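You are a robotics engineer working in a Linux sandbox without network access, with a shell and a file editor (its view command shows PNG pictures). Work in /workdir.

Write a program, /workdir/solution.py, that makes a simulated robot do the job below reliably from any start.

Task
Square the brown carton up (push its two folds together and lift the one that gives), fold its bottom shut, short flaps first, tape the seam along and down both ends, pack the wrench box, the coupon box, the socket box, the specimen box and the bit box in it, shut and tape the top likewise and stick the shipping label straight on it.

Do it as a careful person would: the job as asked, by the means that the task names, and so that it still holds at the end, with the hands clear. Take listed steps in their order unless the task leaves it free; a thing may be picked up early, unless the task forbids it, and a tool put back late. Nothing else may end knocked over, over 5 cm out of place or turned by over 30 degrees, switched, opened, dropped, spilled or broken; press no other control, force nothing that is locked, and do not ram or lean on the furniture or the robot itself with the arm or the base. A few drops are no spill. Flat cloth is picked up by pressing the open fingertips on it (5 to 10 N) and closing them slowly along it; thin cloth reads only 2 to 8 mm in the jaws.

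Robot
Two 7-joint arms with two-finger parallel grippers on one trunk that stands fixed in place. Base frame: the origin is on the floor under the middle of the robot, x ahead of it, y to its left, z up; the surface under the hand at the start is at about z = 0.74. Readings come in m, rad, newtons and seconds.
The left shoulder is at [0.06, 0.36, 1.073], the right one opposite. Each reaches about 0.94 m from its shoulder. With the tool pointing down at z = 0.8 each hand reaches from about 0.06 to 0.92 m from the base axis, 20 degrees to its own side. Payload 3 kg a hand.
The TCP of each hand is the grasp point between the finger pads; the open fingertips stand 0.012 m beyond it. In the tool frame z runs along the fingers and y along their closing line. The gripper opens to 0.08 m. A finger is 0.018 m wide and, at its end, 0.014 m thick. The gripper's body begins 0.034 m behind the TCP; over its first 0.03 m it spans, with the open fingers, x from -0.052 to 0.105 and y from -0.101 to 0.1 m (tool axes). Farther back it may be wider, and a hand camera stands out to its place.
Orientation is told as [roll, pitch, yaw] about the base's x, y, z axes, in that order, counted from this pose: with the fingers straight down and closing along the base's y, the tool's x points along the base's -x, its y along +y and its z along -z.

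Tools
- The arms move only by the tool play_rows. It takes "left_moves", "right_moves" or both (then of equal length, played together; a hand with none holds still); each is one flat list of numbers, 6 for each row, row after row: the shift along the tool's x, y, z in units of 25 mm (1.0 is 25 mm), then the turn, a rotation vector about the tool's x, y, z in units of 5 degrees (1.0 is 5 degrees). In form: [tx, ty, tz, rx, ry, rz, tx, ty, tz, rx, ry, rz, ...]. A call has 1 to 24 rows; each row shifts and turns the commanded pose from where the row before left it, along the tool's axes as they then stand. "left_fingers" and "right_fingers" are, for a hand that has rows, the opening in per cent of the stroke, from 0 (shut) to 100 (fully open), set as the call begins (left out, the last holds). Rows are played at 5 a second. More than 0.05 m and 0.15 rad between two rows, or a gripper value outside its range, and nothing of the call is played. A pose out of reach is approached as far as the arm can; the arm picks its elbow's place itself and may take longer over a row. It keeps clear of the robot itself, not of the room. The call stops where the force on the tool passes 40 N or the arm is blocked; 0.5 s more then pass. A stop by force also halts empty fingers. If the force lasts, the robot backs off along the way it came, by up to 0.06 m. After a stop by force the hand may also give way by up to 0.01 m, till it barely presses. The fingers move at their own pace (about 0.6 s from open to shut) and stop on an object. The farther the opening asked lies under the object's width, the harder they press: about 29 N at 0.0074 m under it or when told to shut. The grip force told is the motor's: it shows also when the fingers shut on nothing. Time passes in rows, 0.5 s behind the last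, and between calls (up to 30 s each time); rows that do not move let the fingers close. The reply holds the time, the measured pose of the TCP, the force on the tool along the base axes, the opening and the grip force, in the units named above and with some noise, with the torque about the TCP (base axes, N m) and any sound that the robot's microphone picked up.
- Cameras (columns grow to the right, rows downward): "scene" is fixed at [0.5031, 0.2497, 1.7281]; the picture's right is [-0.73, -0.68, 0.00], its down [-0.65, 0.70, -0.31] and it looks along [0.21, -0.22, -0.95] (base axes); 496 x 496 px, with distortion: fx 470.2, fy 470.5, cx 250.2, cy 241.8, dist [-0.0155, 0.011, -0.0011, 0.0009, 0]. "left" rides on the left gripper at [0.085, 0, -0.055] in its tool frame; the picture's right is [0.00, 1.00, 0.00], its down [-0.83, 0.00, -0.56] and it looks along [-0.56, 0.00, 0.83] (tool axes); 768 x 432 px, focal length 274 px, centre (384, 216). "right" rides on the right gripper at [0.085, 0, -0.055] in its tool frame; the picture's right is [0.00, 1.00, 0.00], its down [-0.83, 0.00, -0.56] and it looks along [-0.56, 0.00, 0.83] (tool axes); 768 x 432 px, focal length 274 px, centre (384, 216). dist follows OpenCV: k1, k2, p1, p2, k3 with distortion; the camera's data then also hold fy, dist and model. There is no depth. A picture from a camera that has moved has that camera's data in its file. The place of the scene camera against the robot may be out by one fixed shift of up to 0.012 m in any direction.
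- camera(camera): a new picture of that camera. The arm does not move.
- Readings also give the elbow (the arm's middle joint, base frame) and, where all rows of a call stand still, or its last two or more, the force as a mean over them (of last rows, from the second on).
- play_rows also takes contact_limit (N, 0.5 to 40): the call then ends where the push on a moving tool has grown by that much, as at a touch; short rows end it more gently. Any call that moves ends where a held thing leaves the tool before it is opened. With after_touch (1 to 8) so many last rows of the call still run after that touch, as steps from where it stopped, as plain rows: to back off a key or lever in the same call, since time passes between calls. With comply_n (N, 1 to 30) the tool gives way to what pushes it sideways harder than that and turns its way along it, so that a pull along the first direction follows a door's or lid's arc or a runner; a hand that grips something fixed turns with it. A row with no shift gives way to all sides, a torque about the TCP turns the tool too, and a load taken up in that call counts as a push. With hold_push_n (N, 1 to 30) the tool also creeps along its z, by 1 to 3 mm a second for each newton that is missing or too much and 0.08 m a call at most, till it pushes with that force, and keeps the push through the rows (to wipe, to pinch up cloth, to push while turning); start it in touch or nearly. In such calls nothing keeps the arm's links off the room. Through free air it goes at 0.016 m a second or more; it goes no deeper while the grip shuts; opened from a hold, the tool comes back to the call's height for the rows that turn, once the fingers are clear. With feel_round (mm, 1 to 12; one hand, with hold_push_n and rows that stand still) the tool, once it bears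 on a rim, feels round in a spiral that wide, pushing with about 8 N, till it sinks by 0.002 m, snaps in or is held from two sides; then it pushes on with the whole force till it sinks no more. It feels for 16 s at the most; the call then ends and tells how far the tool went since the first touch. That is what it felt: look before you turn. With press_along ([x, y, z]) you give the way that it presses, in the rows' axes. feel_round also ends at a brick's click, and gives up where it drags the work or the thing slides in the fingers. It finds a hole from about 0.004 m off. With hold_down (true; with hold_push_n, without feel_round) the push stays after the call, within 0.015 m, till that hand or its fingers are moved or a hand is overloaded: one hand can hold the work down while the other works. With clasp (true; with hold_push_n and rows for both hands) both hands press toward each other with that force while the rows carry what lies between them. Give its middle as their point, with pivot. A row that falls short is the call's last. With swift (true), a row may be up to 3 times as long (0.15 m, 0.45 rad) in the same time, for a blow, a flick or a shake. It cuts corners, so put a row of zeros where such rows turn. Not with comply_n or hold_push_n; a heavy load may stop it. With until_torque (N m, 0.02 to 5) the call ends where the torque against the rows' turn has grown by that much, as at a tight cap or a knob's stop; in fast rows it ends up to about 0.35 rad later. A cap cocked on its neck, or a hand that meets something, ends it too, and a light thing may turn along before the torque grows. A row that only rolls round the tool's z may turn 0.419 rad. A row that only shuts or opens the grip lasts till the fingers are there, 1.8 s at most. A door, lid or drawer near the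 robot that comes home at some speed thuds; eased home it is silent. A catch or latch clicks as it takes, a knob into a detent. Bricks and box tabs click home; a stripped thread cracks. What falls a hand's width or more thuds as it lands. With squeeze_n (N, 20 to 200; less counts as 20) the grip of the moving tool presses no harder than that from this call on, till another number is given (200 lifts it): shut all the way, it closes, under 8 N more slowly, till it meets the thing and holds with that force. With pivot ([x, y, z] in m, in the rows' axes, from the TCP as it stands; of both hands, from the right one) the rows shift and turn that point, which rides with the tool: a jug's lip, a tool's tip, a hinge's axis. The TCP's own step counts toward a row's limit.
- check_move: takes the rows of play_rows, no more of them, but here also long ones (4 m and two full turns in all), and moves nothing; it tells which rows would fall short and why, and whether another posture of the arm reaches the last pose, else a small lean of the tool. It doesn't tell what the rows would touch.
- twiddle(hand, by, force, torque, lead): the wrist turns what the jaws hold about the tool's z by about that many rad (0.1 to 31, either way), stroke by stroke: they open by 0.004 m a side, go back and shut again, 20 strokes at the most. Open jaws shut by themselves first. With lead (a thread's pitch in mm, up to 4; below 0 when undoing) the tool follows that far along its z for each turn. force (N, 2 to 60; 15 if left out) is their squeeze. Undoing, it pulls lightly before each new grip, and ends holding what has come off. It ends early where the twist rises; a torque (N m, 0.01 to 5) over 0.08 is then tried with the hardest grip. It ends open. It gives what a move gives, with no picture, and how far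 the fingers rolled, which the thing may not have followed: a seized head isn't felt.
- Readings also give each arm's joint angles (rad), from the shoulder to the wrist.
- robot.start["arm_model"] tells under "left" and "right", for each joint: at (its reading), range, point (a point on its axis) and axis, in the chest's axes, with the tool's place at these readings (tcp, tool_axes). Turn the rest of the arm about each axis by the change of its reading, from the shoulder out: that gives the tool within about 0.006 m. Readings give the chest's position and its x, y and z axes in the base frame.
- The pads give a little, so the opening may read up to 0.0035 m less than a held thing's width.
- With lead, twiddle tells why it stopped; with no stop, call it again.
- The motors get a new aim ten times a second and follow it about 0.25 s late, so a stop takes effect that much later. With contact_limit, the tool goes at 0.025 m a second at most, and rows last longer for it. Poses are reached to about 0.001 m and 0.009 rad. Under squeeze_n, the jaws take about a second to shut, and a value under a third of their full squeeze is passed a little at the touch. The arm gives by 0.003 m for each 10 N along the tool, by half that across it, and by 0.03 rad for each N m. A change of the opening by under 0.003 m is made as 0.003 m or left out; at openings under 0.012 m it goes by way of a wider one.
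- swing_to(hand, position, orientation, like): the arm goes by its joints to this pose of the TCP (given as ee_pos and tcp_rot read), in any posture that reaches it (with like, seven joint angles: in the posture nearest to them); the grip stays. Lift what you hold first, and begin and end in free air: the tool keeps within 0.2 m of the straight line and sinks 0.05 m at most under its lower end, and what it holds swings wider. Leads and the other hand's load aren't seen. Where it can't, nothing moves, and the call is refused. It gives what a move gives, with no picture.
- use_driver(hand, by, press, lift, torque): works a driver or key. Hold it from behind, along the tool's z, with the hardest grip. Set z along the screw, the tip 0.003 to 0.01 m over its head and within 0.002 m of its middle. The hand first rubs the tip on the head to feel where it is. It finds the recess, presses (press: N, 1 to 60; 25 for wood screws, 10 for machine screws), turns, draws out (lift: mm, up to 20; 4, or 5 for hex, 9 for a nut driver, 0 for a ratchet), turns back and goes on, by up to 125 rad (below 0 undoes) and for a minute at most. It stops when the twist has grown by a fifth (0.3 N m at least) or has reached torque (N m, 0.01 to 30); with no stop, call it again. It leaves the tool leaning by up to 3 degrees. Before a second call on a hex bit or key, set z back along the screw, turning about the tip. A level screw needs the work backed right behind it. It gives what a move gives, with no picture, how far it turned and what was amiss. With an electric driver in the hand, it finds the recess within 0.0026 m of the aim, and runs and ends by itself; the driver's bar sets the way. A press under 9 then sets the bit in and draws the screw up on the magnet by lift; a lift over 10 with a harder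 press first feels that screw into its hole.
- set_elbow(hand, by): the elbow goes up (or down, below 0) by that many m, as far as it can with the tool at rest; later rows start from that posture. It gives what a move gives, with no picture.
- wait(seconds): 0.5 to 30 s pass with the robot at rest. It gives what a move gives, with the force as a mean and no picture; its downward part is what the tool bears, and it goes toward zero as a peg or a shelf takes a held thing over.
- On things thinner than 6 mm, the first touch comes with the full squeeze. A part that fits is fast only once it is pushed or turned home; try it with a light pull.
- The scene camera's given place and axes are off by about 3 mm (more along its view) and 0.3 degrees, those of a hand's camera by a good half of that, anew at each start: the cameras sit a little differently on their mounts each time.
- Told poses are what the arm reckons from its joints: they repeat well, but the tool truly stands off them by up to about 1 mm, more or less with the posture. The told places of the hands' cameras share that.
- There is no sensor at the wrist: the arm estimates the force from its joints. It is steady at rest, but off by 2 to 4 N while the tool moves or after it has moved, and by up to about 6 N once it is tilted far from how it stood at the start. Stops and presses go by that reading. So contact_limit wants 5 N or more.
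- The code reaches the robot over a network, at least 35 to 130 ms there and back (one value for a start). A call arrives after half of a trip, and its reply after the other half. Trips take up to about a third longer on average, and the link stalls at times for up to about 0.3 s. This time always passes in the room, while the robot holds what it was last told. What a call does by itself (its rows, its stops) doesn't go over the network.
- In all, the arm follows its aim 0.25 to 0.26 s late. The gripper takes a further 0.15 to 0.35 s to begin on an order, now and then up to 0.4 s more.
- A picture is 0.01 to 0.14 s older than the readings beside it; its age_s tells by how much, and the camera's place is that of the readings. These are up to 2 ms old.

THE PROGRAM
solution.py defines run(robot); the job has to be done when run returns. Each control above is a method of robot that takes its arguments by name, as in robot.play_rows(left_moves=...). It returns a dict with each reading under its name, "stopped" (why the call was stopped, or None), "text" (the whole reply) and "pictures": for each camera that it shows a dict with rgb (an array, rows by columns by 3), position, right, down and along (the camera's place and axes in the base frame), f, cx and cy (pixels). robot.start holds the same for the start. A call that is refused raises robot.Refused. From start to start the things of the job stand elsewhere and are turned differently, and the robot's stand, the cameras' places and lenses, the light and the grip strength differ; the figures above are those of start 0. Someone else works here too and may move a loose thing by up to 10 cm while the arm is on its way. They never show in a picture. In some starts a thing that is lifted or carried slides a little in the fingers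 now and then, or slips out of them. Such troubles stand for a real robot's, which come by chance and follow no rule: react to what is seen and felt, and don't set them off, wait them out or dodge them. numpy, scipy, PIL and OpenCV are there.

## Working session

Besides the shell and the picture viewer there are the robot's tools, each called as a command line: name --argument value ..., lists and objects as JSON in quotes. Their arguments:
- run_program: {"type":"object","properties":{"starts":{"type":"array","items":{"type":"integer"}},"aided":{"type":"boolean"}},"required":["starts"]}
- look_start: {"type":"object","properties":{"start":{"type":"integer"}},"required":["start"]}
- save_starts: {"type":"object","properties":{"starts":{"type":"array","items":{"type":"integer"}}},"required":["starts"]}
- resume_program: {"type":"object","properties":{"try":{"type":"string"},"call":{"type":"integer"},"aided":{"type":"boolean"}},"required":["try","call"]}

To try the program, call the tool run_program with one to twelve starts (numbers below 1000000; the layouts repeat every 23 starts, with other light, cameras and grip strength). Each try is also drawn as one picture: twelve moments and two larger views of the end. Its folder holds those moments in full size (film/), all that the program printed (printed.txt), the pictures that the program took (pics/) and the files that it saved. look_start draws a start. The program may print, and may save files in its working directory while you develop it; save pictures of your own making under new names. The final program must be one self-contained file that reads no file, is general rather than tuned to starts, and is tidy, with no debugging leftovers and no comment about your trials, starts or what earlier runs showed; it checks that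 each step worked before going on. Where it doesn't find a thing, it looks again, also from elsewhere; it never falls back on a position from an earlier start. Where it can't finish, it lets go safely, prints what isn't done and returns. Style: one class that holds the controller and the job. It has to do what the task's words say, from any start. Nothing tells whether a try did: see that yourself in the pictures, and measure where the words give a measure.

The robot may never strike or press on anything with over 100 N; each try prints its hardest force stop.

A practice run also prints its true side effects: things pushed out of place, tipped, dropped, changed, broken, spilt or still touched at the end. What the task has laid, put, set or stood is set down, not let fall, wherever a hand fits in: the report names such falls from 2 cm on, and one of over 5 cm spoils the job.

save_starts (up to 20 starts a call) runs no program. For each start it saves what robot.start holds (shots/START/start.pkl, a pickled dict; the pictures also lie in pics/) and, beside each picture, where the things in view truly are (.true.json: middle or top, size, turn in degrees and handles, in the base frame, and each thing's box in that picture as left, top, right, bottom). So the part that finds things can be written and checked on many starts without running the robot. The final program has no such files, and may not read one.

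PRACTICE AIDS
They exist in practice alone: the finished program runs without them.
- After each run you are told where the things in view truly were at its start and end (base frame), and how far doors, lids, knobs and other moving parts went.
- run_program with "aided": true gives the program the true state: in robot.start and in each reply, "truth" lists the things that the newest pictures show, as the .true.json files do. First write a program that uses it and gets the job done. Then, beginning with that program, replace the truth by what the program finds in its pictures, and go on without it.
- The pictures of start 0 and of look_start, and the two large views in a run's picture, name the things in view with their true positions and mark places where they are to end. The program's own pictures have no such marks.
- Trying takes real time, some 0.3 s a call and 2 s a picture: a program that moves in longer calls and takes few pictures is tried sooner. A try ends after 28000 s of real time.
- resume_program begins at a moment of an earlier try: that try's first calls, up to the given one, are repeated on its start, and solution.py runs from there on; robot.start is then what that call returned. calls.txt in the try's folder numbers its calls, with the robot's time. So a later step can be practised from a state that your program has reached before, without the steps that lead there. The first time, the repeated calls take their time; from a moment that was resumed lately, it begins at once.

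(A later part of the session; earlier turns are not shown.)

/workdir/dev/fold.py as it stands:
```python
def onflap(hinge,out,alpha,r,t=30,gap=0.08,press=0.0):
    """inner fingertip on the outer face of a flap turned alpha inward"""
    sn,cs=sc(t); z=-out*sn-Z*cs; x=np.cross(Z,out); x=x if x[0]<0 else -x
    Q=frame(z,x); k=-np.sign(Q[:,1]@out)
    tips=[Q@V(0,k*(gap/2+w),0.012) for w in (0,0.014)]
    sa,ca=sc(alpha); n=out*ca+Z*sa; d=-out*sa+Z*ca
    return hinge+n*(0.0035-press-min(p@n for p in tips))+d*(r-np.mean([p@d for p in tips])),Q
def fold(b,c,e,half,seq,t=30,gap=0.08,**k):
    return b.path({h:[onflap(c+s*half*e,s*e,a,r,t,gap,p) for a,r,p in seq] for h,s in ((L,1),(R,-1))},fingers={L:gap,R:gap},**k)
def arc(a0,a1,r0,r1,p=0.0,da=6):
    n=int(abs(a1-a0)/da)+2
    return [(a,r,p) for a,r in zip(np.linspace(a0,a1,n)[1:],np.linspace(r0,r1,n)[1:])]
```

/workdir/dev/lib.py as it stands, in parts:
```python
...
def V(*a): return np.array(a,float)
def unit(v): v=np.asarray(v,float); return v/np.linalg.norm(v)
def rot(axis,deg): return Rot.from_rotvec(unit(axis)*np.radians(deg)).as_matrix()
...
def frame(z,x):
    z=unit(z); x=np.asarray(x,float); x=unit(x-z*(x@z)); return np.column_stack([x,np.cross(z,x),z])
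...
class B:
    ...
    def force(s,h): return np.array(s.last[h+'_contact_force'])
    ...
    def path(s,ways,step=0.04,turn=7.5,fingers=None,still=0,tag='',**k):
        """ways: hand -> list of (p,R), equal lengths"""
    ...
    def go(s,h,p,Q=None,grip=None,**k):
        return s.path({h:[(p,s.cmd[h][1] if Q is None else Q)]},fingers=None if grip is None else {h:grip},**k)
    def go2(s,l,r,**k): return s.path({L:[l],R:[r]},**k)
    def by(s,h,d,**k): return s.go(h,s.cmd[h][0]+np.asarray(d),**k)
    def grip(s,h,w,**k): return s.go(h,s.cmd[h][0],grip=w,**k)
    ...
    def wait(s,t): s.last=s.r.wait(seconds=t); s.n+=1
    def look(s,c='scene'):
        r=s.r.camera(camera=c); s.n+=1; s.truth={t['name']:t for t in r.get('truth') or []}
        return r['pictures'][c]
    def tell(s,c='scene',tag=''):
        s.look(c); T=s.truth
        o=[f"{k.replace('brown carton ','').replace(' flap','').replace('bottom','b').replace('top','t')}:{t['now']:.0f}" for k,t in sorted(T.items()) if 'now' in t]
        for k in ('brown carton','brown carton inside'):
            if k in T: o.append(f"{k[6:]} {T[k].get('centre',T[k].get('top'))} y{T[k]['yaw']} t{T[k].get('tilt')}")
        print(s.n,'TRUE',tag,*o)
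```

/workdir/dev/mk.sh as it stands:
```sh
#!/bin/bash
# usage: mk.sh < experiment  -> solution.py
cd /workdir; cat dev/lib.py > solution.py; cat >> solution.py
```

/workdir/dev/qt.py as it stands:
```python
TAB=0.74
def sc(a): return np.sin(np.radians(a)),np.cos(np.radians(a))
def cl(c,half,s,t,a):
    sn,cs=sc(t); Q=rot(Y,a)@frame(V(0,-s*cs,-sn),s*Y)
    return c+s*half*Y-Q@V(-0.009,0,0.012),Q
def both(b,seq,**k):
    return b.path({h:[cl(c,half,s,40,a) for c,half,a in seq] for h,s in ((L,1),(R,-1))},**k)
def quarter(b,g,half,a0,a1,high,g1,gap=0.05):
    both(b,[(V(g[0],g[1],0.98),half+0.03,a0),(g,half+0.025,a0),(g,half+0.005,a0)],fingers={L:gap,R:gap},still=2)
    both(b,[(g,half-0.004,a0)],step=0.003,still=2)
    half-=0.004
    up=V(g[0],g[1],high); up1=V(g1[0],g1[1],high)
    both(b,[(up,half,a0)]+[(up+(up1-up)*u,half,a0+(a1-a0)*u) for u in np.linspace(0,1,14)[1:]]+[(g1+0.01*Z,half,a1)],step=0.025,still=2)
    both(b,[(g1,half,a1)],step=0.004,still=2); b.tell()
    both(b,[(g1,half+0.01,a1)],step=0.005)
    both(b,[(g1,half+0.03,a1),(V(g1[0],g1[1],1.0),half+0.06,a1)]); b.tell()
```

resume_program --try "015_start9" --call 71 --aided true

```text
start 9: the program ran to its end; ended at 109 s after 13 calls; force stops 0; side effects: none; picture: runs/016_start9/film.png
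truly, at the start (base frame, m): brown carton middle [0.72, -0.01, 0.742], turned -90.0 degrees; wrench box middle [0.755, 0.295, 0.751], turned 1.0 degrees; brown carton inside top [0.678, -0.01, 0.818], turned -90.0 degrees; coupon box middle [0.71, 0.195, 0.752], turned -92.0 degrees; socket box middle [0.625, 0.195, 0.756], turned -87.0 degrees; specimen box middle [0.79, 0.195, 0.755], turned -86.0 degrees; bit box middle [0.87, 0.195, 0.754], turned -93.0 degrees; shipping label middle [0.893, -0.345, 0.815], turned -90.0 degrees; brown carton back bottom flap middle [0.634, -0.16, 0.751], turned to 0.0 degrees (shut 90.0, open 0.0); brown carton back wall middle [0.72, -0.16, 0.751], turned to 178.0 degrees (shut 90.0, open 0.0); brown carton left bottom flap middle [0.638, 0.02, 0.748], turned to 0.0 degrees (shut 90.0, open 0.0); brown carton front bottom flap middle [0.634, -0.01, 0.742], turned to 0.0 degrees (shut 90.0, open 0.0); brown carton left wall middle [0.72, 0.02, 0.748], turned to 2.0 degrees (shut 90.0, open 0.0); brown carton back top flap middle [0.806, -0.16, 0.751], turned to 0.0 degrees (shut 90.0, open 0.0)
truly, at the end (base frame, m): brown carton middle [0.575, -0.055, 0.864], turned -88.0 degrees; wrench box middle [0.755, 0.295, 0.751], turned 1.0 degrees; brown carton inside top [0.652, -0.052, 0.906], turned -88.0 degrees; specimen box middle [0.79, 0.195, 0.755], turned -86.0 degrees; bit box middle [0.87, 0.195, 0.754], turned -93.0 degrees; shipping label middle [0.893, -0.345, 0.815], turned -90.0 degrees; brown carton right bottom flap middle [0.656, -0.13, 0.929], turned to 57.7 degrees (shut 90.0, open 0.0); brown carton left bottom flap middle [0.648, 0.019, 0.928], turned to 58.0 degrees (shut 90.0, open 0.0); brown carton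 right wall middle [0.656, -0.162, 0.864], turned to 87.5 degrees (shut 90.0, open 0.0); brown carton left wall middle [0.648, 0.052, 0.864], turned to 87.5 degrees (shut 90.0, open 0.0); brown carton back bottom flap middle [0.729, -0.055, 0.95], turned to 0.0 degrees (shut 90.0, open 0.0); brown carton front bottom flap middle [0.575, -0.055, 0.95], turned to 0.1 degrees (shut 90.0, open 0.0); brown carton right top flap middle [0.656, -0.162, 0.782], turned to -0.0 degrees (shut 90.0, open 0.0); brown carton left top flap middle [0.648, 0.052, 0.782], turned to 0.0 degrees (shut 90.0, open 0.0); brown carton back wall middle [0.729, -0.055, 0.864], turned to 92.5 degrees (shut 90.0, open 0.0); brown carton back top flap middle [0.728, -0.055, 0.778], turned to 0.7 degrees (shut 90.0, open 0.0)
truly, parts that move: brown carton back bottom flap turns from 90 (shut) to 0 (open) degrees: 0 at the start, 0 to 0 on the way, 0 at the end; brown carton back wall turns from 90 (shut) to 0 (open) degrees: 178 at the start, 89.8 to 178 on the way, 92.5 at the end; brown carton left bottom flap turns from 90 (shut) to 0 (open) degrees: 0 at the start, 0 to 112 on the way, 58 at the end; brown carton front bottom flap turns from 90 (shut) to 0 (open) degrees: 0 at the start, 0 to 0.1 on the way, 0.1 at the end; brown carton left wall turns from 90 (shut) to 0 (open) degrees: 2 at the start, 2 to 90.2 on the way, 87.5 at the end; brown carton back top flap turns from 90 (shut) to 0 (open) degrees: 0 at the start, 0 to 1.2 on the way, 0.7 at the end; brown carton right bottom flap turns from 90 (shut) to 0 (open) degrees: -0 at the start, -0 to 110.4 on the way, 57.7 at the end; brown carton right wall turns from 90 (shut) to 0 (open) degrees: 90.2 at the start, 87.2 to 90.2 on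 the way, 87.5 at the end
1  l e[0.4 -0.6 0.6] 0.3d F[0.5 2.8 0.1] g79.6 r e[0.8 -0.6 0.7] 0.1d F[1.1 1.6 3.1] g79.9
2  l e[0.7 -0.9 2.3] 0.4d F[0.0 2.3 6.2] g79.9 r e[0.4 0.1 2.4] 0.4d F[3.4 0.7 7.0] g79.9
3 TRUE  back b:0 front b:0 left b:57 left t:0 left wall:88 right b:60 right t:-0 right wall:88 carton [0.575, -0.056, 0.864] y-88.0 t90 carton inside [0.652, -0.053, 0.906] y-88.0 tNone
4  l e[1.1 -1.8 3.5] 0.4d F[0.3 0.5 7.2] g79.9 r e[0.2 1.5 1.7] 0.3d F[1.5 4.0 7.0] g79.9
5 TRUE  back b:0 back wall:92 left b:82 left t:0 left wall:88 right b:87 right t:-0 right wall:88 carton [0.575, -0.056, 0.864] y-88.0 t90 carton inside [0.652, -0.053, 0.906] y-88.0 tNone
6  l e[0.9 -2.2 2.2] 0.4d F[1.2 -2.6 5.3] g79.9 r e[-0.5 1.8 1.3] 0.2d F[2.8 5.4 5.2] g79.9
7 TRUE  back b:0 back wall:92 left b:99 left t:0 left wall:88 right b:100 right t:-0 right wall:88 carton [0.575, -0.056, 0.864] y-88.0 t90 carton inside [0.651, -0.053, 0.906] y-88.0 tNone
8  l e[0.6 -2.5 2.2] 0.4d F[0.9 -1.7 5.4] g79.9 r e[-0.2 2.3 1.2] 0.3d F[0.1 4.8 5.4] g79.9
9 TRUE  back b:0 back wall:92 left b:112 left t:0 left wall:88 right b:110 right t:-0 right wall:88 carton [0.575, -0.056, 0.864] y-88.0 t90 carton inside [0.651, -0.053, 0.906] y-88.0 tNone
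10  l e[0.9 -0.4 -0.1] 0.4d F[0.5 1.6 -1.1] g79.6 r e[0.7 -0.2 0.1] 0.1d F[2.3 1.3 2.4] g79.9
11 TRUE  back b:0 back wall:92 front b:0 left b:58 left wall:88 right b:58 right t:-0 right wall:88 carton [0.575, -0.055, 0.864] y-88.0 t90 carton inside [0.652, -0.052, 0.906] y-88.0 tNone
12  l e[-0.1 -0.9 -0.2] 0.4d F[0.1 1.0 -0.4] g79.6 r e[0.3 0.2 -0.2] 0.0d F[-1.0 0.6 1.0] g79.9
13 TRUE  back b:0 back t:1 back wall:92 front b:0 left b:58 left t:0 left wall:88 right b:58 right t:-0 right wall:88 carton [0.575, -0.055, 0.864] y-88.0 t90 carton inside [0.652, -0.052, 0.906] y-88.0 tNone
```

```bash
cd /workdir && tail -6 runs/016_start9/calls.txt; (cat dev/qt.py dev/fold.py; cat <<'EOF'
def run(robot):
    b=B(robot); b.verbose=False
    c=V(0.652,-0.053,0.9085); e=rot(Z,2)@Y
    b.cmd={h:onflap(c+s*0.105*e,s*e,90,0.036,30,0.08,-0.03) for h,s in ((L,1),(R,-1))}
    def off(tag): fold(b,c,e,0.105,arc(100,50,0.038,0.04,-0.002),still=2); b.tell(tag=tag)
    fold(b,c,e,0.105,arc(60,118,0.04,0.036,0.001),still=2); b.tell(); off('again')
    fold(b,c,e,0.105,arc(60,118,0.04,0.036,0.001),still=2); b.wait(20); b.tell(); off('held 20 s')
    b.wait(20); b.tell(tag='later')
    b.verbose=True
    fold(b,c,e,0.105,arc(60,130,0.04,0.034,0.002),still=2); b.tell()
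    fold(b,c,e,0.105,arc(130,140,0.034,0.034,0.002),still=2); b.tell()
    fold(b,c,e,0.105,arc(140,150,0.034,0.034,0.002),still=2); b.tell()
    fold(b,c,e,0.105,arc(150,100,0.034,0.038,0.002)); off('deep')
EOF
) | dev/mk.sh
```

```text
79 104.8 s play_rows
80 104.9 s camera
81 106.9 s play_rows
82 106.9 s camera
83 108.5 s play_rows
84 108.6 s camera
```

resume_program --try "016_start9" --call 81 --aided true

```text
start 9: the program ran to its end; ended at 172 s after 20 calls; force stops 0; side effects: none; picture: runs/017_start9/film.png
truly, at the start (base frame, m): brown carton middle [0.72, -0.01, 0.742], turned -90.0 degrees; wrench box middle [0.755, 0.295, 0.751], turned 1.0 degrees; brown carton inside top [0.678, -0.01, 0.818], turned -90.0 degrees; coupon box middle [0.71, 0.195, 0.752], turned -92.0 degrees; socket box middle [0.625, 0.195, 0.756], turned -87.0 degrees; specimen box middle [0.79, 0.195, 0.755], turned -86.0 degrees; bit box middle [0.87, 0.195, 0.754], turned -93.0 degrees; shipping label middle [0.893, -0.345, 0.815], turned -90.0 degrees; brown carton back bottom flap middle [0.634, -0.16, 0.751], turned to 0.0 degrees (shut 90.0, open 0.0); brown carton back wall middle [0.72, -0.16, 0.751], turned to 178.0 degrees (shut 90.0, open 0.0); brown carton left bottom flap middle [0.638, 0.02, 0.748], turned to 0.0 degrees (shut 90.0, open 0.0); brown carton front bottom flap middle [0.634, -0.01, 0.742], turned to 0.0 degrees (shut 90.0, open 0.0); brown carton left wall middle [0.72, 0.02, 0.748], turned to 2.0 degrees (shut 90.0, open 0.0); brown carton back top flap middle [0.806, -0.16, 0.751], turned to 0.0 degrees (shut 90.0, open 0.0)
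truly, at the end (base frame, m): brown carton middle [0.575, -0.054, 0.864], turned -88.0 degrees; wrench box middle [0.755, 0.295, 0.751], turned 1.0 degrees; brown carton inside top [0.651, -0.051, 0.906], turned -88.0 degrees; coupon box middle [0.71, 0.195, 0.752], turned -92.0 degrees; socket box middle [0.625, 0.195, 0.756], turned -87.0 degrees; specimen box middle [0.79, 0.195, 0.755], turned -86.0 degrees; bit box middle [0.87, 0.195, 0.754], turned -93.0 degrees; shipping label middle [0.893, -0.345, 0.815], turned -90.0 degrees; brown carton right bottom flap middle [0.655, -0.124, 0.915], turned to 80.2 degrees (shut 90.0, open 0.0); brown carton left bottom flap middle [0.648, 0.015, 0.914], turned to 82.1 degrees (shut 90.0, open 0.0); brown carton right wall middle [0.655, -0.161, 0.864], turned to 87.6 degrees (shut 90.0, open 0.0); brown carton left wall middle [0.649, 0.052, 0.864], turned to 87.6 degrees (shut 90.0, open 0.0); brown carton back bottom flap middle [0.728, -0.055, 0.95], turned to 0.0 degrees (shut 90.0, open 0.0); brown carton right top flap middle [0.655, -0.161, 0.782], turned to -0.0 degrees (shut 90.0, open 0.0); brown carton left top flap middle [0.649, 0.052, 0.782], turned to -0.0 degrees (shut 90.0, open 0.0); brown carton front bottom flap middle [0.575, -0.054, 0.95], turned to 0.1 degrees (shut 90.0, open 0.0)
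truly, parts that move: brown carton back bottom flap turns from 90 (shut) to 0 (open) degrees: 0 at the start, 0 to 0 on the way, 0 at the end; brown carton back wall turns from 90 (shut) to 0 (open) degrees: 178 at the start, 92.3 to 178 on the way, 92.4 at the end; brown carton left bottom flap turns from 90 (shut) to 0 (open) degrees: 0 at the start, 0 to 147.9 on the way, 82.1 at the end; brown carton front bottom flap turns from 90 (shut) to 0 (open) degrees: 0 at the start, 0 to 0.1 on the way, 0.1 at the end; brown carton left wall turns from 90 (shut) to 0 (open) degrees: 2 at the start, 2 to 87.7 on the way, 87.6 at the end; brown carton back top flap turns from 90 (shut) to 0 (open) degrees: 0 at the start, 0 to 0 on the way, 0 at the end; brown carton right bottom flap turns from 90 (shut) to 0 (open) degrees: 23.3 at the start, 23.3 to 143.8 on the way, 80.2 at the end; brown carton right wall turns from 90 (shut) to 0 (open) degrees: 87.2 at the start, 87.2 to 87.7 on the way, 87.6 at the end
2 TRUE  back b:0 back wall:92 left b:112 left t:0 left wall:88 right b:111 right t:-0 right wall:88 carton [0.575, -0.056, 0.864] y-88.0 t90 carton inside [0.652, -0.053, 0.906] y-88.0 tNone
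4 TRUE again back b:0 front b:0 left b:61 left t:0 left wall:88 right b:61 right t:-0 right wall:88 carton [0.575, -0.055, 0.864] y-88.0 t90 carton inside [0.651, -0.052, 0.906] y-88.0 tNone
7 TRUE  back b:0 back wall:92 left b:113 left t:0 left wall:88 right b:112 right t:-0 right wall:88 carton [0.575, -0.055, 0.864] y-88.0 t90 carton inside [0.651, -0.052, 0.906] y-88.0 tNone
9 TRUE held 20 s back b:0 front b:0 left b:68 left t:0 left wall:88 right b:67 right t:-0 right wall:88 carton [0.575, -0.055, 0.864] y-88.0 t90 carton inside [0.651, -0.052, 0.906] y-88.0 tNone
11 TRUE later back b:0 front b:0 left b:68 left t:0 left wall:88 right b:67 right t:-0 right wall:88 carton [0.575, -0.055, 0.864] y-88.0 t90 carton inside [0.651, -0.052, 0.906] y-88.0 tNone
12  l e[-1.1 -1.9 1.9] 1.2d F[2.1 -2.4 4.7] g79.9 r e[1.9 0.5 0.8] 1.1d F[1.2 2.3 6.1] g79.9
13 TRUE  back b:0 back wall:93 left b:126 left t:0 left wall:87 right b:125 right t:-0 right wall:87 carton [0.574, -0.054, 0.864] y-88.0 t90 carton inside [0.651, -0.052, 0.906] y-88.0 tNone
14  l e[-0.9 -1.4 2.3] 1.4d F[1.5 -1.6 5.4] g79.9 r e[2.0 0.3 0.7] 1.0d F[2.2 3.1 6.9] g79.9
15 TRUE  back b:0 back wall:93 left b:136 left t:0 left wall:87 right b:134 right t:-0 right wall:87 carton [0.575, -0.054, 0.864] y-88.0 t90 carton inside [0.651, -0.052, 0.906] y-88.0 tNone
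16  l e[-1.5 -1.2 1.7] 1.2d F[2.0 -2.8 3.5] g79.9 r e[2.3 0.4 0.5] 1.1d F[1.3 3.0 6.1] g79.9
17 TRUE  back b:0 back wall:93 left b:148 left t:0 left wall:87 right b:144 right t:-0 right wall:87 carton [0.575, -0.054, 0.864] y-88.0 t90 carton inside [0.651, -0.052, 0.906] y-88.0 tNone
18  l e[-0.6 -0.7 -0.1] 1.3d F[0.6 1.5 -0.1] g79.9 r e[2.4 -0.1 -0.4] 1.0d F[3.1 2.0 0.1] g79.9
19  l e[-1.6 -0.2 -0.5] 1.3d F[2.2 -0.2 -1.7] g79.6 r e[2.5 0.4 -0.2] 1.0d F[1.8 1.9 0.4] g79.9
20 TRUE deep back b:0 front b:0 left b:82 left t:-0 left wall:88 right b:80 right t:-0 right wall:88 carton [0.575, -0.054, 0.864] y-88.0 t90 carton inside [0.651, -0.051, 0.906] y-88.0 tNone
```

```bash
cd /workdir && tail -2 runs/017_start9/calls.txt; cat >> dev/fold.py <<'EOF'
def onlong(hinge,out,alpha,r,t=40,press=0.0):
    sn,cs=sc(t); Q=frame(-out*sn-Z*cs,out)
    tips=[Q@V(w,0,0.012) for w in (-0.009,0.009)]
    sa,ca=sc(alpha); n=out*ca+Z*sa; d=-out*sa+Z*ca
    return hinge+n*(0.0035-press-min(p@n for p in tips))+d*(r-np.mean([p@d for p in tips])),Q
def foldl(b,c,e,seq,gap=0.08,t=40,**k):
    return b.path({h:[onlong(c+s*0.075*e,s*e,a,r,t,p) for a,r,p in seq] for h,s in ((L,1),(R,-1))},fingers={L:gap,R:gap},**k)
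EOF
(cat dev/qt.py dev/fold.py; cat <<'EOF'
def run(robot):
    b=B(robot); b.verbose=False
    b.go2(*[(b.cmd[h][0]+V(0,s*0.05,0.1),b.cmd[h][1]) for h,s in ((L,1),(R,-1))])
    c=V(0.651,-0.051,0.97); c1=V(0.68,-0.05,0.97); Q=rot(Z,2)@frame(-Z,-Y); o=rot(Z,2)@V(0.077,0,0)
    b.go2((V(0.65,0.25,1.05),frame(-Z,Y)),(c+o+0.07*Z,Q),fingers={R:0.04})
    b.verbose=True
    b.go(R,c+o); b.grip(R,0); b.by(R,0.01*Z); b.tell()
    b.path({R:[(c+(c1-c)*u+rot(Z,-92*u)@o+0.01*Z,rot(Z,-92*u)@Q) for u in np.linspace(0,1,14)[1:]]}); b.tell()
    b.by(R,-0.01*Z,still=2); b.grip(R,0.04); b.by(R,0.07*Z); b.tell()
    t=b.truth['brown carton inside']; c=V(*t['top'][:2],0.912); e=rot(Z,(t['yaw']+90)%180-90)@Y
    foldl(b,c,e,[(0,0.13,-0.05),(0,0.06,-0.01)])
    for a0,a1 in ((0,15),(15,30),(30,60),(60,80),(80,90)):
        foldl(b,c,e,arc(a0,a1,0.06,0.06,0.001+a1*2e-5),still=2); b.tell()
    b.wait(20)
    foldl(b,c,e,arc(90,30,0.06,0.06,-0.002),still=2); b.tell()
    b.go2(*[(b.cmd[h][0]+V(0,s*0.1,0.08),b.cmd[h][1]) for h,s in ((L,1),(R,-1))]); b.tell()
EOF
) | dev/mk.sh
```

```text
100 171.7 s play_rows
101 171.8 s camera
```

resume_program --try "017_start9" --call 101 --aided true

```text
start 9: the program ran to its end; ended at 221 s after 28 calls; force stops 4, the hardest at 60 N; side effects: none; picture: runs/018_start9/film.png
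truly, at the start (base frame, m): brown carton middle [0.72, -0.01, 0.742], turned -90.0 degrees; wrench box middle [0.755, 0.295, 0.751], turned 1.0 degrees; brown carton inside top [0.678, -0.01, 0.818], turned -90.0 degrees; coupon box middle [0.71, 0.195, 0.752], turned -92.0 degrees; socket box middle [0.625, 0.195, 0.756], turned -87.0 degrees; specimen box middle [0.79, 0.195, 0.755], turned -86.0 degrees; bit box middle [0.87, 0.195, 0.754], turned -93.0 degrees; shipping label middle [0.893, -0.345, 0.815], turned -90.0 degrees; brown carton back bottom flap middle [0.634, -0.16, 0.751], turned to 0.0 degrees (shut 90.0, open 0.0); brown carton back wall middle [0.72, -0.16, 0.751], turned to 178.0 degrees (shut 90.0, open 0.0); brown carton left bottom flap middle [0.638, 0.02, 0.748], turned to 0.0 degrees (shut 90.0, open 0.0); brown carton front bottom flap middle [0.634, -0.01, 0.742], turned to 0.0 degrees (shut 90.0, open 0.0); brown carton left wall middle [0.72, 0.02, 0.748], turned to 2.0 degrees (shut 90.0, open 0.0); brown carton back top flap middle [0.806, -0.16, 0.751], turned to 0.0 degrees (shut 90.0, open 0.0)
truly, at the end (base frame, m): brown carton middle [0.692, 0.024, 0.864], turned 179.0 degrees; wrench box middle [0.755, 0.295, 0.751], turned 1.0 degrees; brown carton inside top [0.691, -0.052, 0.906], turned 179.0 degrees; coupon box middle [0.71, 0.195, 0.752], turned -92.0 degrees; socket box middle [0.625, 0.195, 0.756], turned -87.0 degrees; specimen box middle [0.79, 0.195, 0.755], turned -86.0 degrees; bit box middle [0.87, 0.195, 0.754], turned -93.0 degrees; shipping label middle [0.893, -0.345, 0.815], turned -90.0 degrees; brown carton back bottom flap middle [0.69, -0.123, 0.95], turned to 9.7 degrees (shut 90.0, open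 0.0); brown carton front bottom flap middle [0.692, 0.018, 0.95], turned to 9.7 degrees (shut 90.0, open 0.0); brown carton back wall middle [0.69, -0.129, 0.864], turned to 90.4 degrees (shut 90.0, open 0.0); brown carton left bottom flap middle [0.76, -0.053, 0.914], turned to 82.1 degrees (shut 90.0, open 0.0); brown carton right bottom flap middle [0.622, -0.052, 0.915], turned to 80.2 degrees (shut 90.0, open 0.0); brown carton left wall middle [0.798, -0.054, 0.864], turned to 89.6 degrees (shut 90.0, open 0.0); brown carton right wall middle [0.584, -0.051, 0.864], turned to 89.6 degrees (shut 90.0, open 0.0); brown carton back top flap middle [0.69, -0.128, 0.778], turned to 1.2 degrees (shut 90.0, open 0.0)
truly, parts that move: brown carton back bottom flap turns from 90 (shut) to 0 (open) degrees: 0 at the start, -2.2 to 23.6 on the way, 9.7 at the end; brown carton back wall turns from 90 (shut) to 0 (open) degrees: 178 at the start, 90.1 to 178 on the way, 90.4 at the end; brown carton left bottom flap turns from 90 (shut) to 0 (open) degrees: 0 at the start, 0 to 147.9 on the way, 82.1 at the end; brown carton front bottom flap turns from 90 (shut) to 0 (open) degrees: 0 at the start, 0 to 23.8 on the way, 9.7 at the end; brown carton left wall turns from 90 (shut) to 0 (open) degrees: 2 at the start, 2 to 89.9 on the way, 89.6 at the end; brown carton back top flap turns from 90 (shut) to 0 (open) degrees: 0 at the start, 0 to 3.8 on the way, 1.2 at the end; brown carton right bottom flap turns from 90 (shut) to 0 (open) degrees: 57.7 at the start, 57.7 to 143.8 on the way, 80.2 at the end; brown carton right wall turns from 90 (shut) to 0 (open) degrees: 87.5 at the start, 87.4 to 89.9 on the way, 89.6 at the end
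left b:82 left wall:89 right b:80 right wall:89 carton [0.681, 0.027, 0.864] y180.0 t90 carton inside [0.68, -0.05, 0.906] y180.0 tNone
16  l e[2.6 11.9 4.4] 0.5d F[-5.9 24.7 7.0] g79.9 r e[4.2 -13.6 3.5] 0.9d F[3.1 -20.7 5.1] g79.9
17 TRUE  back b:20 back t:1 back wall:90 front b:21 left b:82 left wall:90 right b:81 right wall:90 carton [0.683, 0.027, 0.864] y179.0 t90 carton inside [0.683, -0.05, 0.906] y179.0 tNone
18  l e[6.0 37.4 26.7] 0.6d F[-1.3 8.5 1.7] g79.9 r e[7.2 -39.7 25.7] 0.9d F[-1.4 -2.3 6.1] g79.9 stopped in row 3 (left hand): the force on the tool passed its limit at 48 N (the readings are from after the stop); the commanded pose is now the measured one
19 TRUE  back b:19 back t:1 back wall:90 front b:20 left b:82 left wall:90 right b:81 right wall:90 carton [0.686, 0.026, 0.864] y179.0 t90 carton inside [0.685, -0.05, 0.906] y179.0 tNone
20  l e[7.2 39.1 41.3] 0.7d F[-1.2 4.2 -0.3] g79.9 r e[9.3 -50.6 41.1] 0.8d F[1.5 -4.7 7.4] g79.9 stopped in row 2 (left hand): the force on the tool passed its limit at 60 N (the readings are from after the stop); the commanded pose is now the measured one
21 TRUE  back b:21 back t:1 back wall:90 front b:20 left b:82 left wall:90 right b:82 right wall:90 carton [0.687, 0.025, 0.864] y179.0 t90 carton inside [0.687, -0.052, 0.906] y179.0 tNone
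22  l e[12.0 44.3 48.8] 0.8d F[-0.1 5.7 2.0] g79.6 r e[11.3 -48.3 48.6] 1.0d F[1.5 -3.4 4.5] g79.9 stopped in row 2 (right hand): the force on the tool passed its limit at 42 N (the readings are from after the stop); the commanded pose is now the measured one
23 TRUE  back b:22 back t:2 back wall:90 front b:22 left b:82 left wall:90 right b:82 right wall:90 carton [0.69, 0.025, 0.864] y179.0 t90 carton inside [0.689, -0.052, 0.906] y179.0 tNone
25  l e[14.7 5.5 -2.2] 1.0d F[-0.6 6.2 3.7] g79.6 r e[13.4 -9.5 -2.3] 1.0d F[3.4 -2.7 5.0] g79.9 stopped in row 2 (left hand): the force on the tool passed its limit at 44 N (the readings are from after the stop); the commanded pose is now the measured one
26 TRUE  back b:24 back t:2 back wall:90 front b:24 left b:83 left wall:90 right b:83 right wall:90 carton [0.692, 0.025, 0.864] y179.0 t90 carton inside [0.691, -0.052, 0.906] y179.0 tNone
27  l e[-2.1 -2.2 -2.0] 0.3d F[-0.3 1.1 -0.2] g79.6 r e[-1.0 2.3 -2.0] 0.1d F[2.1 2.7 1.2] g79.9
28 TRUE  back b:10 back t:1 back wall:90 front b:10 left b:82 left wall:90 right b:80 right wall:90 carton [0.692, 0.024, 0.864] y179.0 t90 carton inside [0.691, -0.052, 0.906] y179.0 tNone
```

```bash
cd /workdir && (cat dev/qt.py dev/fold.py; cat <<'EOF'
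def run(robot):
    b=B(robot); b.verbose=False
    c=V(0.652,-0.053,0.9085); e=rot(Z,2)@Y
    b.cmd={h:onflap(c+s*0.105*e,s*e,90,0.036,30,0.08,-0.03) for h,s in ((L,1),(R,-1))}
    def ang(tag):
        b.look(); print(tag,[b.truth.get(f'brown carton {s} bottom flap',{}).get('now') for s in ('left','right')])
    def off(tag): fold(b,c,e,0.105,arc(132,60,0.034,0.04,-0.002),still=2); ang(tag)
    for t in (0,10,20,30,60):
        fold(b,c,e,0.105,arc(60,132,0.04,0.034,0.002),still=2); ang('bent')
        for i in range(t//10): b.wait(10)
        off(f'held {t}')
    fold(b,c,e,0.105,arc(60,160,0.04,0.034,0.002),still=2); ang('bent'); print(b.force(L),b.force(R))
    fold(b,c,e,0.105,arc(160,132,0.034,0.034,0.002)); off('deep')
EOF
) | dev/mk.sh
```

```text
(no output)
```

resume_program --try "016_start9" --call 81 --aided true

```text
start 9: the program ran to its end; ended at 281 s after 37 calls; force stops 0; side effects: none; picture: runs/019_start9/film.png
truly, at the start (base frame, m): brown carton middle [0.72, -0.01, 0.742], turned -90.0 degrees; wrench box middle [0.755, 0.295, 0.751], turned 1.0 degrees; brown carton inside top [0.678, -0.01, 0.818], turned -90.0 degrees; coupon box middle [0.71, 0.195, 0.752], turned -92.0 degrees; socket box middle [0.625, 0.195, 0.756], turned -87.0 degrees; specimen box middle [0.79, 0.195, 0.755], turned -86.0 degrees; bit box middle [0.87, 0.195, 0.754], turned -93.0 degrees; shipping label middle [0.893, -0.345, 0.815], turned -90.0 degrees; brown carton back bottom flap middle [0.634, -0.16, 0.751], turned to 0.0 degrees (shut 90.0, open 0.0); brown carton back wall middle [0.72, -0.16, 0.751], turned to 178.0 degrees (shut 90.0, open 0.0); brown carton left bottom flap middle [0.638, 0.02, 0.748], turned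 to 0.0 degrees (shut 90.0, open 0.0); brown carton front bottom flap middle [0.634, -0.01, 0.742], turned to 0.0 degrees (shut 90.0, open 0.0); brown carton left wall middle [0.72, 0.02, 0.748], turned to 2.0 degrees (shut 90.0, open 0.0); brown carton back top flap middle [0.806, -0.16, 0.751], turned to 0.0 degrees (shut 90.0, open 0.0)
truly, at the end (base frame, m): brown carton middle [0.575, -0.055, 0.864], turned -87.0 degrees; wrench box middle [0.755, 0.295, 0.751], turned 1.0 degrees; brown carton inside top [0.652, -0.051, 0.906], turned -87.0 degrees; coupon box middle [0.71, 0.195, 0.752], turned -92.0 degrees; socket box middle [0.625, 0.195, 0.756], turned -87.0 degrees; specimen box middle [0.79, 0.195, 0.755], turned -86.0 degrees; bit box middle [0.87, 0.195, 0.754], turned -93.0 degrees; shipping label middle [0.893, -0.345, 0.815], turned -90.0 degrees; brown carton right bottom flap middle [0.657, -0.123, 0.911], turned to 85.4 degrees (shut 90.0, open 0.0); brown carton left bottom flap middle [0.647, 0.015, 0.91], turned to 87.5 degrees (shut 90.0, open 0.0); brown carton right wall middle [0.657, -0.161, 0.864], turned to 87.5 degrees (shut 90.0, open 0.0); brown carton left wall middle [0.647, 0.053, 0.864], turned to 87.5 degrees (shut 90.0, open 0.0); brown carton right top flap middle [0.657, -0.161, 0.782], turned to -0.0 degrees (shut 90.0, open 0.0); brown carton left top flap middle [0.647, 0.053, 0.782], turned to -0.0 degrees (shut 90.0, open 0.0); brown carton back bottom flap middle [0.729, -0.053, 0.95], turned to 0.0 degrees (shut 90.0, open 0.0); brown carton front bottom flap middle [0.575, -0.055, 0.95], turned to 0.1 degrees (shut 90.0, open 0.0)
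truly, parts that move: brown carton back bottom flap turns from 90 (shut) to 0 (open) degrees: 0 at the start, 0 to 0 on the way, 0 at the end; brown carton back wall turns from 90 (shut) to 0 (open) degrees: 178 at the start, 92.4 to 178 on the way, 92.4 at the end; brown carton left bottom flap turns from 90 (shut) to 0 (open) degrees: 0 at the start, 0 to 159 on the way, 87.5 at the end; brown carton front bottom flap turns from 90 (shut) to 0 (open) degrees: 0 at the start, 0 to 0.1 on the way, 0.1 at the end; brown carton left wall turns from 90 (shut) to 0 (open) degrees: 2 at the start, 2 to 87.6 on the way, 87.5 at the end; brown carton back top flap turns from 90 (shut) to 0 (open) degrees: 0 at the start, 0 to 0 on the way, 0 at the end; brown carton right bottom flap turns from 90 (shut) to 0 (open) degrees: 57.7 at the start, 57.7 to 152.9 on the way, 85.4 at the end; brown carton right wall turns from 90 (shut) to 0 (open) degrees: 87.5 at the start, 87.2 to 87.6 on the way, 87.5 at the end
bent [128.7, 125.0]
held 0 [67.2, 66.1]
bent [129.7, 126.8]
held 10 [78.5, 76.5]
bent [130.3, 126.5]
held 20 [78.7, 76.5]
bent [130.3, 128.1]
held 30 [78.7, 77.4]
bent [130.0, 128.7]
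held 60 [78.7, 77.7]
bent [159.0, 152.9]
[ 1.8 -6.3  6.3] [-0.3  6.1  7.8]
deep [87.5, 85.4]
```

```bash
cd /workdir && tail -6 runs/019_start9/calls.txt; (cat dev/qt.py dev/fold.py; cat <<'EOF'
def run(robot):
    b=B(robot); b.verbose=False
    c=V(0.652,-0.053,0.9085); e=rot(Z,2)@Y
    b.cmd={h:onflap(c+s*0.105*e,s*e,160,0.034,30,0.08,0.002) for h,s in ((L,1),(R,-1))}
    b.wait(10); fold(b,c,e,0.105,arc(160,70,0.034,0.04,-0.001)); b.tell()
    b.go2(*[(b.cmd[h][0]+V(0,s*0.05,0.1),b.cmd[h][1]) for h,s in ((L,1),(R,-1))])
    c=V(0.652,-0.051,0.97); c1=V(0.68,-0.05,0.97); Q=rot(Z,3)@frame(-Z,-Y); o=rot(Z,3)@V(0.077,0,0)
    b.go2((V(0.65,0.25,1.05),frame(-Z,Y)),(c+o+0.07*Z,Q),fingers={R:0.04})
    b.go(R,c+o); b.grip(R,0); b.by(R,0.01*Z)
    b.path({R:[(c+(c1-c)*u+rot(Z,-93*u)@o+0.01*Z,rot(Z,-93*u)@Q) for u in np.linspace(0,1,14)[1:]]})
    b.by(R,-0.01*Z,still=2); b.grip(R,0.04); b.by(R,0.07*Z); b.tell()
    b.verbose=True
    t=b.truth['brown carton inside']; c=V(*t['top'][:2],0.912); e=rot(Z,(t['yaw']+90)%180-90)@Y
    foldl(b,c,e,[(0,0.13,-0.05),(0,0.06,-0.01)])
    for a0,a1 in ((0,30),(30,60),(60,90)):
        if not foldl(b,c,e,arc(a0,a1,0.06,0.06,0.001+a1*2e-5),still=2): return
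        b.tell()
    b.wait(10)
    foldl(b,c,e,arc(90,40,0.06,0.06,-0.002),still=2)
    b.go2(*[(b.cmd[h][0]+V(0,s*0.1,0.08),b.cmd[h][1]) for h,s in ((L,1),(R,-1))]); b.tell()
EOF
) | dev/mk.sh
```

```text
113 270.9 s camera
114 275.3 s play_rows
115 275.3 s camera
116 276.9 s play_rows
117 280.5 s play_rows
118 280.6 s camera
```

resume_program --try "019_start9" --call 115 --aided true

```text
start 9: the program ran to its end; ended at 330 s after 24 calls; force stops 0; side effects: none; picture: runs/020_start9/film.png
truly, at the start (base frame, m): brown carton middle [0.72, -0.01, 0.742], turned -90.0 degrees; wrench box middle [0.755, 0.295, 0.751], turned 1.0 degrees; brown carton inside top [0.678, -0.01, 0.818], turned -90.0 degrees; coupon box middle [0.71, 0.195, 0.752], turned -92.0 degrees; socket box middle [0.625, 0.195, 0.756], turned -87.0 degrees; specimen box middle [0.79, 0.195, 0.755], turned -86.0 degrees; bit box middle [0.87, 0.195, 0.754], turned -93.0 degrees; shipping label middle [0.893, -0.345, 0.815], turned -90.0 degrees; brown carton back bottom flap middle [0.634, -0.16, 0.751], turned to 0.0 degrees (shut 90.0, open 0.0); brown carton back wall middle [0.72, -0.16, 0.751], turned to 178.0 degrees (shut 90.0, open 0.0); brown carton left bottom flap middle [0.638, 0.02, 0.748], turned to 0.0 degrees (shut 90.0, open 0.0); brown carton front bottom flap middle [0.634, -0.01, 0.742], turned to 0.0 degrees (shut 90.0, open 0.0); brown carton left wall middle [0.72, 0.02, 0.748], turned to 2.0 degrees (shut 90.0, open 0.0); brown carton back top flap middle [0.806, -0.16, 0.751], turned to 0.0 degrees (shut 90.0, open 0.0)
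truly, at the end (base frame, m): brown carton middle [0.677, 0.027, 0.864], turned -178.0 degrees; wrench box middle [0.755, 0.295, 0.751], turned 1.0 degrees; brown carton inside top [0.68, -0.05, 0.906], turned -178.0 degrees; coupon box middle [0.71, 0.195, 0.752], turned -92.0 degrees; socket box middle [0.625, 0.195, 0.756], turned -87.0 degrees; specimen box middle [0.79, 0.195, 0.755], turned -86.0 degrees; bit box middle [0.87, 0.195, 0.754], turned -93.0 degrees; shipping label middle [0.893, -0.345, 0.815], turned -90.0 degrees; brown carton back bottom flap middle [0.675, -0.097, 0.935], turned to 53.0 degrees (shut 90.0, open 0.0); brown carton front bottom flap middle [0.678, -0.004, 0.935], turned to 52.5 degrees (shut 90.0, open 0.0); brown carton back wall middle [0.676, -0.127, 0.864], turned to 92.6 degrees (shut 90.0, open 0.0); brown carton right bottom flap middle [0.608, -0.055, 0.906], turned to 93.3 degrees (shut 90.0, open 0.0); brown carton left bottom flap middle [0.746, -0.046, 0.903], turned to 97.4 degrees (shut 90.0, open 0.0); brown carton left wall middle [0.783, -0.046, 0.864], turned to 87.4 degrees (shut 90.0, open 0.0); brown carton right wall middle [0.57, -0.055, 0.864], turned to 87.4 degrees (shut 90.0, open 0.0); brown carton back top flap middle [0.676, -0.127, 0.778], turned to 0.4 degrees (shut 90.0, open 0.0)
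truly, parts that move: brown carton back bottom flap turns from 90 (shut) to 0 (open) degrees: 0 at the start, -2.2 to 90.4 on the way, 53 at the end; brown carton back wall turns from 90 (shut) to 0 (open) degrees: 178 at the start, 92.5 to 178 on the way, 92.6 at the end; brown carton left bottom flap turns from 90 (shut) to 0 (open) degrees: 0 at the start, 0 to 160.6 on the way, 97.4 at the end; brown carton front bottom flap turns from 90 (shut) to 0 (open) degrees: 0 at the start, 0 to 89.6 on the way, 52.5 at the end; brown carton left wall turns from 90 (shut) to 0 (open) degrees: 2 at the start, 2 to 87.5 on the way, 87.4 at the end; brown carton back top flap turns from 90 (shut) to 0 (open) degrees: 0 at the start, 0 to 0.5 on the way, 0.4 at the end; brown carton right bottom flap turns from 90 (shut) to 0 (open) degrees: 57.7 at the start, 57.7 to 153.9 on the way, 93.3 at the end; brown carton right wall turns from 90 (shut) to 0 (open) degrees: 87.5 at the start, 87.2 to 87.5 on the way, 87.4 at the end
3 TRUE  back b:0 front b:0 left b:98 left t:-0 left wall:88 right b:93 right t:-0 right wall:88 carton [0.575, -0.055, 0.864] y-87.0 t90 carton inside [0.651, -0.051, 0.906] y-87.0 tNone
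13 TRUE  back b:0 back t:0 back wall:93 front b:0 left b:97 left wall:87 right b:93 right wall:87 carton [0.678, 0.026, 0.864] y-179.0 t90 carton inside [0.679, -0.051, 0.906] y-179.0 tNone
14  l e[-0.9 0.7 -0.7] 1.2d F[-0.5 1.5 -0.7] g79.6 r e[2.0 0.2 -0.6] 1.0d F[1.2 0.3 1.6] g79.9
15  l e[0.2 3.4 -0.8] 1.0d F[-1.5 8.6 0.5] g79.9 r e[2.4 -4.1 -0.9] 0.8d F[2.2 -2.6 -0.3] g79.9
16 TRUE  back b:29 back t:0 back wall:93 front b:29 left b:97 left wall:87 right b:93 right wall:87 carton [0.678, 0.026, 0.864] y-178.0 t90 carton inside [0.68, -0.051, 0.906] y-178.0 tNone
17  l e[1.3 4.1 1.2] 1.1d F[-0.5 9.2 3.1] g79.6 r e[2.0 -4.0 0.4] 1.0d F[2.2 -5.0 4.0] g79.9
18 TRUE  back b:60 back t:0 back wall:93 front b:59 left b:97 left wall:87 right b:93 right wall:87 carton [0.678, 0.026, 0.864] y-178.0 t90 carton inside [0.681, -0.05, 0.906] y-178.0 tNone
19  l e[1.9 2.6 2.0] 1.2d F[0.7 5.1 5.5] g79.6 r e[1.8 -2.2 1.9] 1.0d F[1.2 -3.1 6.0] g79.9
20 TRUE  back b:90 back wall:93 front b:89 front t:1 left b:97 left wall:87 right b:93 right wall:87 carton [0.678, 0.027, 0.864] y-178.0 t90 carton inside [0.681, -0.05, 0.906] y-178.0 tNone
22  l e[-0.1 0.9 -0.6] 1.4d F[0.5 1.0 -2.7] g79.6 r e[0.9 -1.0 -0.9] 0.9d F[0.7 0.4 1.6] g79.9
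23  l e[-2.6 0.9 -1.0] 1.3d F[0.4 1.3 -1.7] g79.6 r e[2.2 -0.1 -0.7] 0.9d F[1.5 3.3 0.6] g79.9
24 TRUE  back b:53 back t:0 back wall:93 front b:52 left b:97 left wall:87 right b:93 right wall:87 carton [0.677, 0.027, 0.864] y-178.0 t90 carton inside [0.68, -0.05, 0.906] y-178.0 tNone
```

```bash
cd /workdir && tail -1 runs/020_start9/calls.txt; (cat dev/qt.py dev/fold.py; cat <<'EOF'
def run(robot):
    b=B(robot); b.verbose=False
    b.go2((V(0.6,0.25,1.05),frame(-Z,Y)),(V(0.66,-0.42,1.0),frame(-Z,-Y)))
    def view(p,at,up):
        a=unit(at-p); x=unit(np.asarray(up)-a*(a@up)); Q=frame(a*0.83+x*0.56,x*0.83-a*0.56)
        b.go(R,p-Q@V(0.085,0,-0.055),Q,still=2); b.look(R)
    view(V(0.76,-0.49,0.94),V(0.78,-0.485,0.76),-X)
    view(V(0.84,-0.52,0.89),V(0.85,-0.49,0.76),-X)
    view(V(0.78,-0.62,0.87),V(0.80,-0.49,0.77),-Y)
    print(b.truth.get('red tape gun'))
EOF
) | dev/mk.sh
```

```text
139 329.6 s camera
```

resume_program --try "020_start9" --call 138 --aided true

```text
start 9: the program ran to its end; ended at 339 s after 7 calls; force stops 0; side effects: none; picture: runs/021_start9/film.png
truly, at the start (base frame, m): brown carton middle [0.72, -0.01, 0.742], turned -90.0 degrees; wrench box middle [0.755, 0.295, 0.751], turned 1.0 degrees; brown carton inside top [0.678, -0.01, 0.818], turned -90.0 degrees; coupon box middle [0.71, 0.195, 0.752], turned -92.0 degrees; socket box middle [0.625, 0.195, 0.756], turned -87.0 degrees; specimen box middle [0.79, 0.195, 0.755], turned -86.0 degrees; bit box middle [0.87, 0.195, 0.754], turned -93.0 degrees; shipping label middle [0.893, -0.345, 0.815], turned -90.0 degrees; brown carton back bottom flap middle [0.634, -0.16, 0.751], turned to 0.0 degrees (shut 90.0, open 0.0); brown carton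 back wall middle [0.72, -0.16, 0.751], turned to 178.0 degrees (shut 90.0, open 0.0); brown carton left bottom flap middle [0.638, 0.02, 0.748], turned to 0.0 degrees (shut 90.0, open 0.0); brown carton front bottom flap middle [0.634, -0.01, 0.742], turned to 0.0 degrees (shut 90.0, open 0.0); brown carton left wall middle [0.72, 0.02, 0.748], turned to 2.0 degrees (shut 90.0, open 0.0); brown carton back top flap middle [0.806, -0.16, 0.751], turned to 0.0 degrees (shut 90.0, open 0.0)
truly, at the end (base frame, m): brown carton middle [0.677, 0.027, 0.864], turned -178.0 degrees; wrench box middle [0.755, 0.295, 0.751], turned 1.0 degrees; brown carton inside top [0.68, -0.05, 0.906], turned -178.0 degrees; coupon box middle [0.71, 0.195, 0.752], turned -92.0 degrees; socket box middle [0.625, 0.195, 0.756], turned -87.0 degrees; specimen box middle [0.79, 0.195, 0.755], turned -86.0 degrees; bit box middle [0.87, 0.195, 0.754], turned -93.0 degrees; shipping label middle [0.893, -0.345, 0.815], turned -90.0 degrees; red tape gun middle [0.744, -0.476, 0.769], turned 10.0 degrees; label feeder middle [0.926, -0.345, 0.777], turned -90.0 degrees; brown carton front bottom flap middle [0.678, -0.004, 0.935], turned to 52.5 degrees (shut 90.0, open 0.0); brown carton right bottom flap middle [0.608, -0.055, 0.906], turned to 93.3 degrees (shut 90.0, open 0.0); brown carton right wall middle [0.57, -0.055, 0.864], turned to 87.4 degrees (shut 90.0, open 0.0); brown carton left bottom flap middle [0.746, -0.046, 0.903], turned to 97.4 degrees (shut 90.0, open 0.0); brown carton front top flap middle [0.677, 0.026, 0.778], turned to 0.9 degrees (shut 90.0, open 0.0); brown carton back bottom flap middle [0.675, -0.097, 0.935], turned to 53.0 degrees (shut 90.0, open 0.0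)
truly, parts that move: brown carton back bottom flap turns from 90 (shut) to 0 (open) degrees: 0 at the start, -2.2 to 90.4 on the way, 53 at the end; brown carton back wall turns from 90 (shut) to 0 (open) degrees: 178 at the start, 92.5 to 178 on the way, 92.6 at the end; brown carton left bottom flap turns from 90 (shut) to 0 (open) degrees: 0 at the start, 0 to 160.6 on the way, 97.4 at the end; brown carton front bottom flap turns from 90 (shut) to 0 (open) degrees: 0 at the start, 0 to 89.6 on the way, 52.5 at the end; brown carton left wall turns from 90 (shut) to 0 (open) degrees: 2 at the start, 2 to 87.5 on the way, 87.4 at the end; brown carton back top flap turns from 90 (shut) to 0 (open) degrees: 0 at the start, 0 to 0.5 on the way, 0.4 at the end; brown carton right wall turns from 90 (shut) to 0 (open) degrees: 87.2 at the start, 87.2 to 87.5 on the way, 87.4 at the end; brown carton right bottom flap turns from 90 (shut) to 0 (open) degrees: 152.9 at the start, 93.3 to 153.9 on the way, 93.3 at the end
2  r e[-34.6 14.2 34.3] 21.0d F[1.8 0.2 0.8] g79.9 right hand out of reach, approached as far as the arm can: row 11 (row 11: the arm is stretched; short by 0.017 m and 0.122 rad)
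4  r e[-111.8 26.5 82.5] 21.5d F[2.4 1.8 0.4] g79.9 right hand out of reach, approached as far as the arm can: row 1 (row 1: the arm is stretched; short by 0.035 m and 0.087 rad)
{'name': 'red tape gun', 'centre': [0.744, -0.476, 0.769], 'size': [0.307, 0.125, 0.058], 'yaw': 10.0, 'tilt': 0, 'foot_top_z': [0.74, 0.798], 'handles': [[0.655, -0.509, 0.769]]}
```

```bash
cd /workdir && python3 dev/sheet.py last 1 1.3 right
```

```text
/workdir/runs/021_start9 3 (998, 1683)
```

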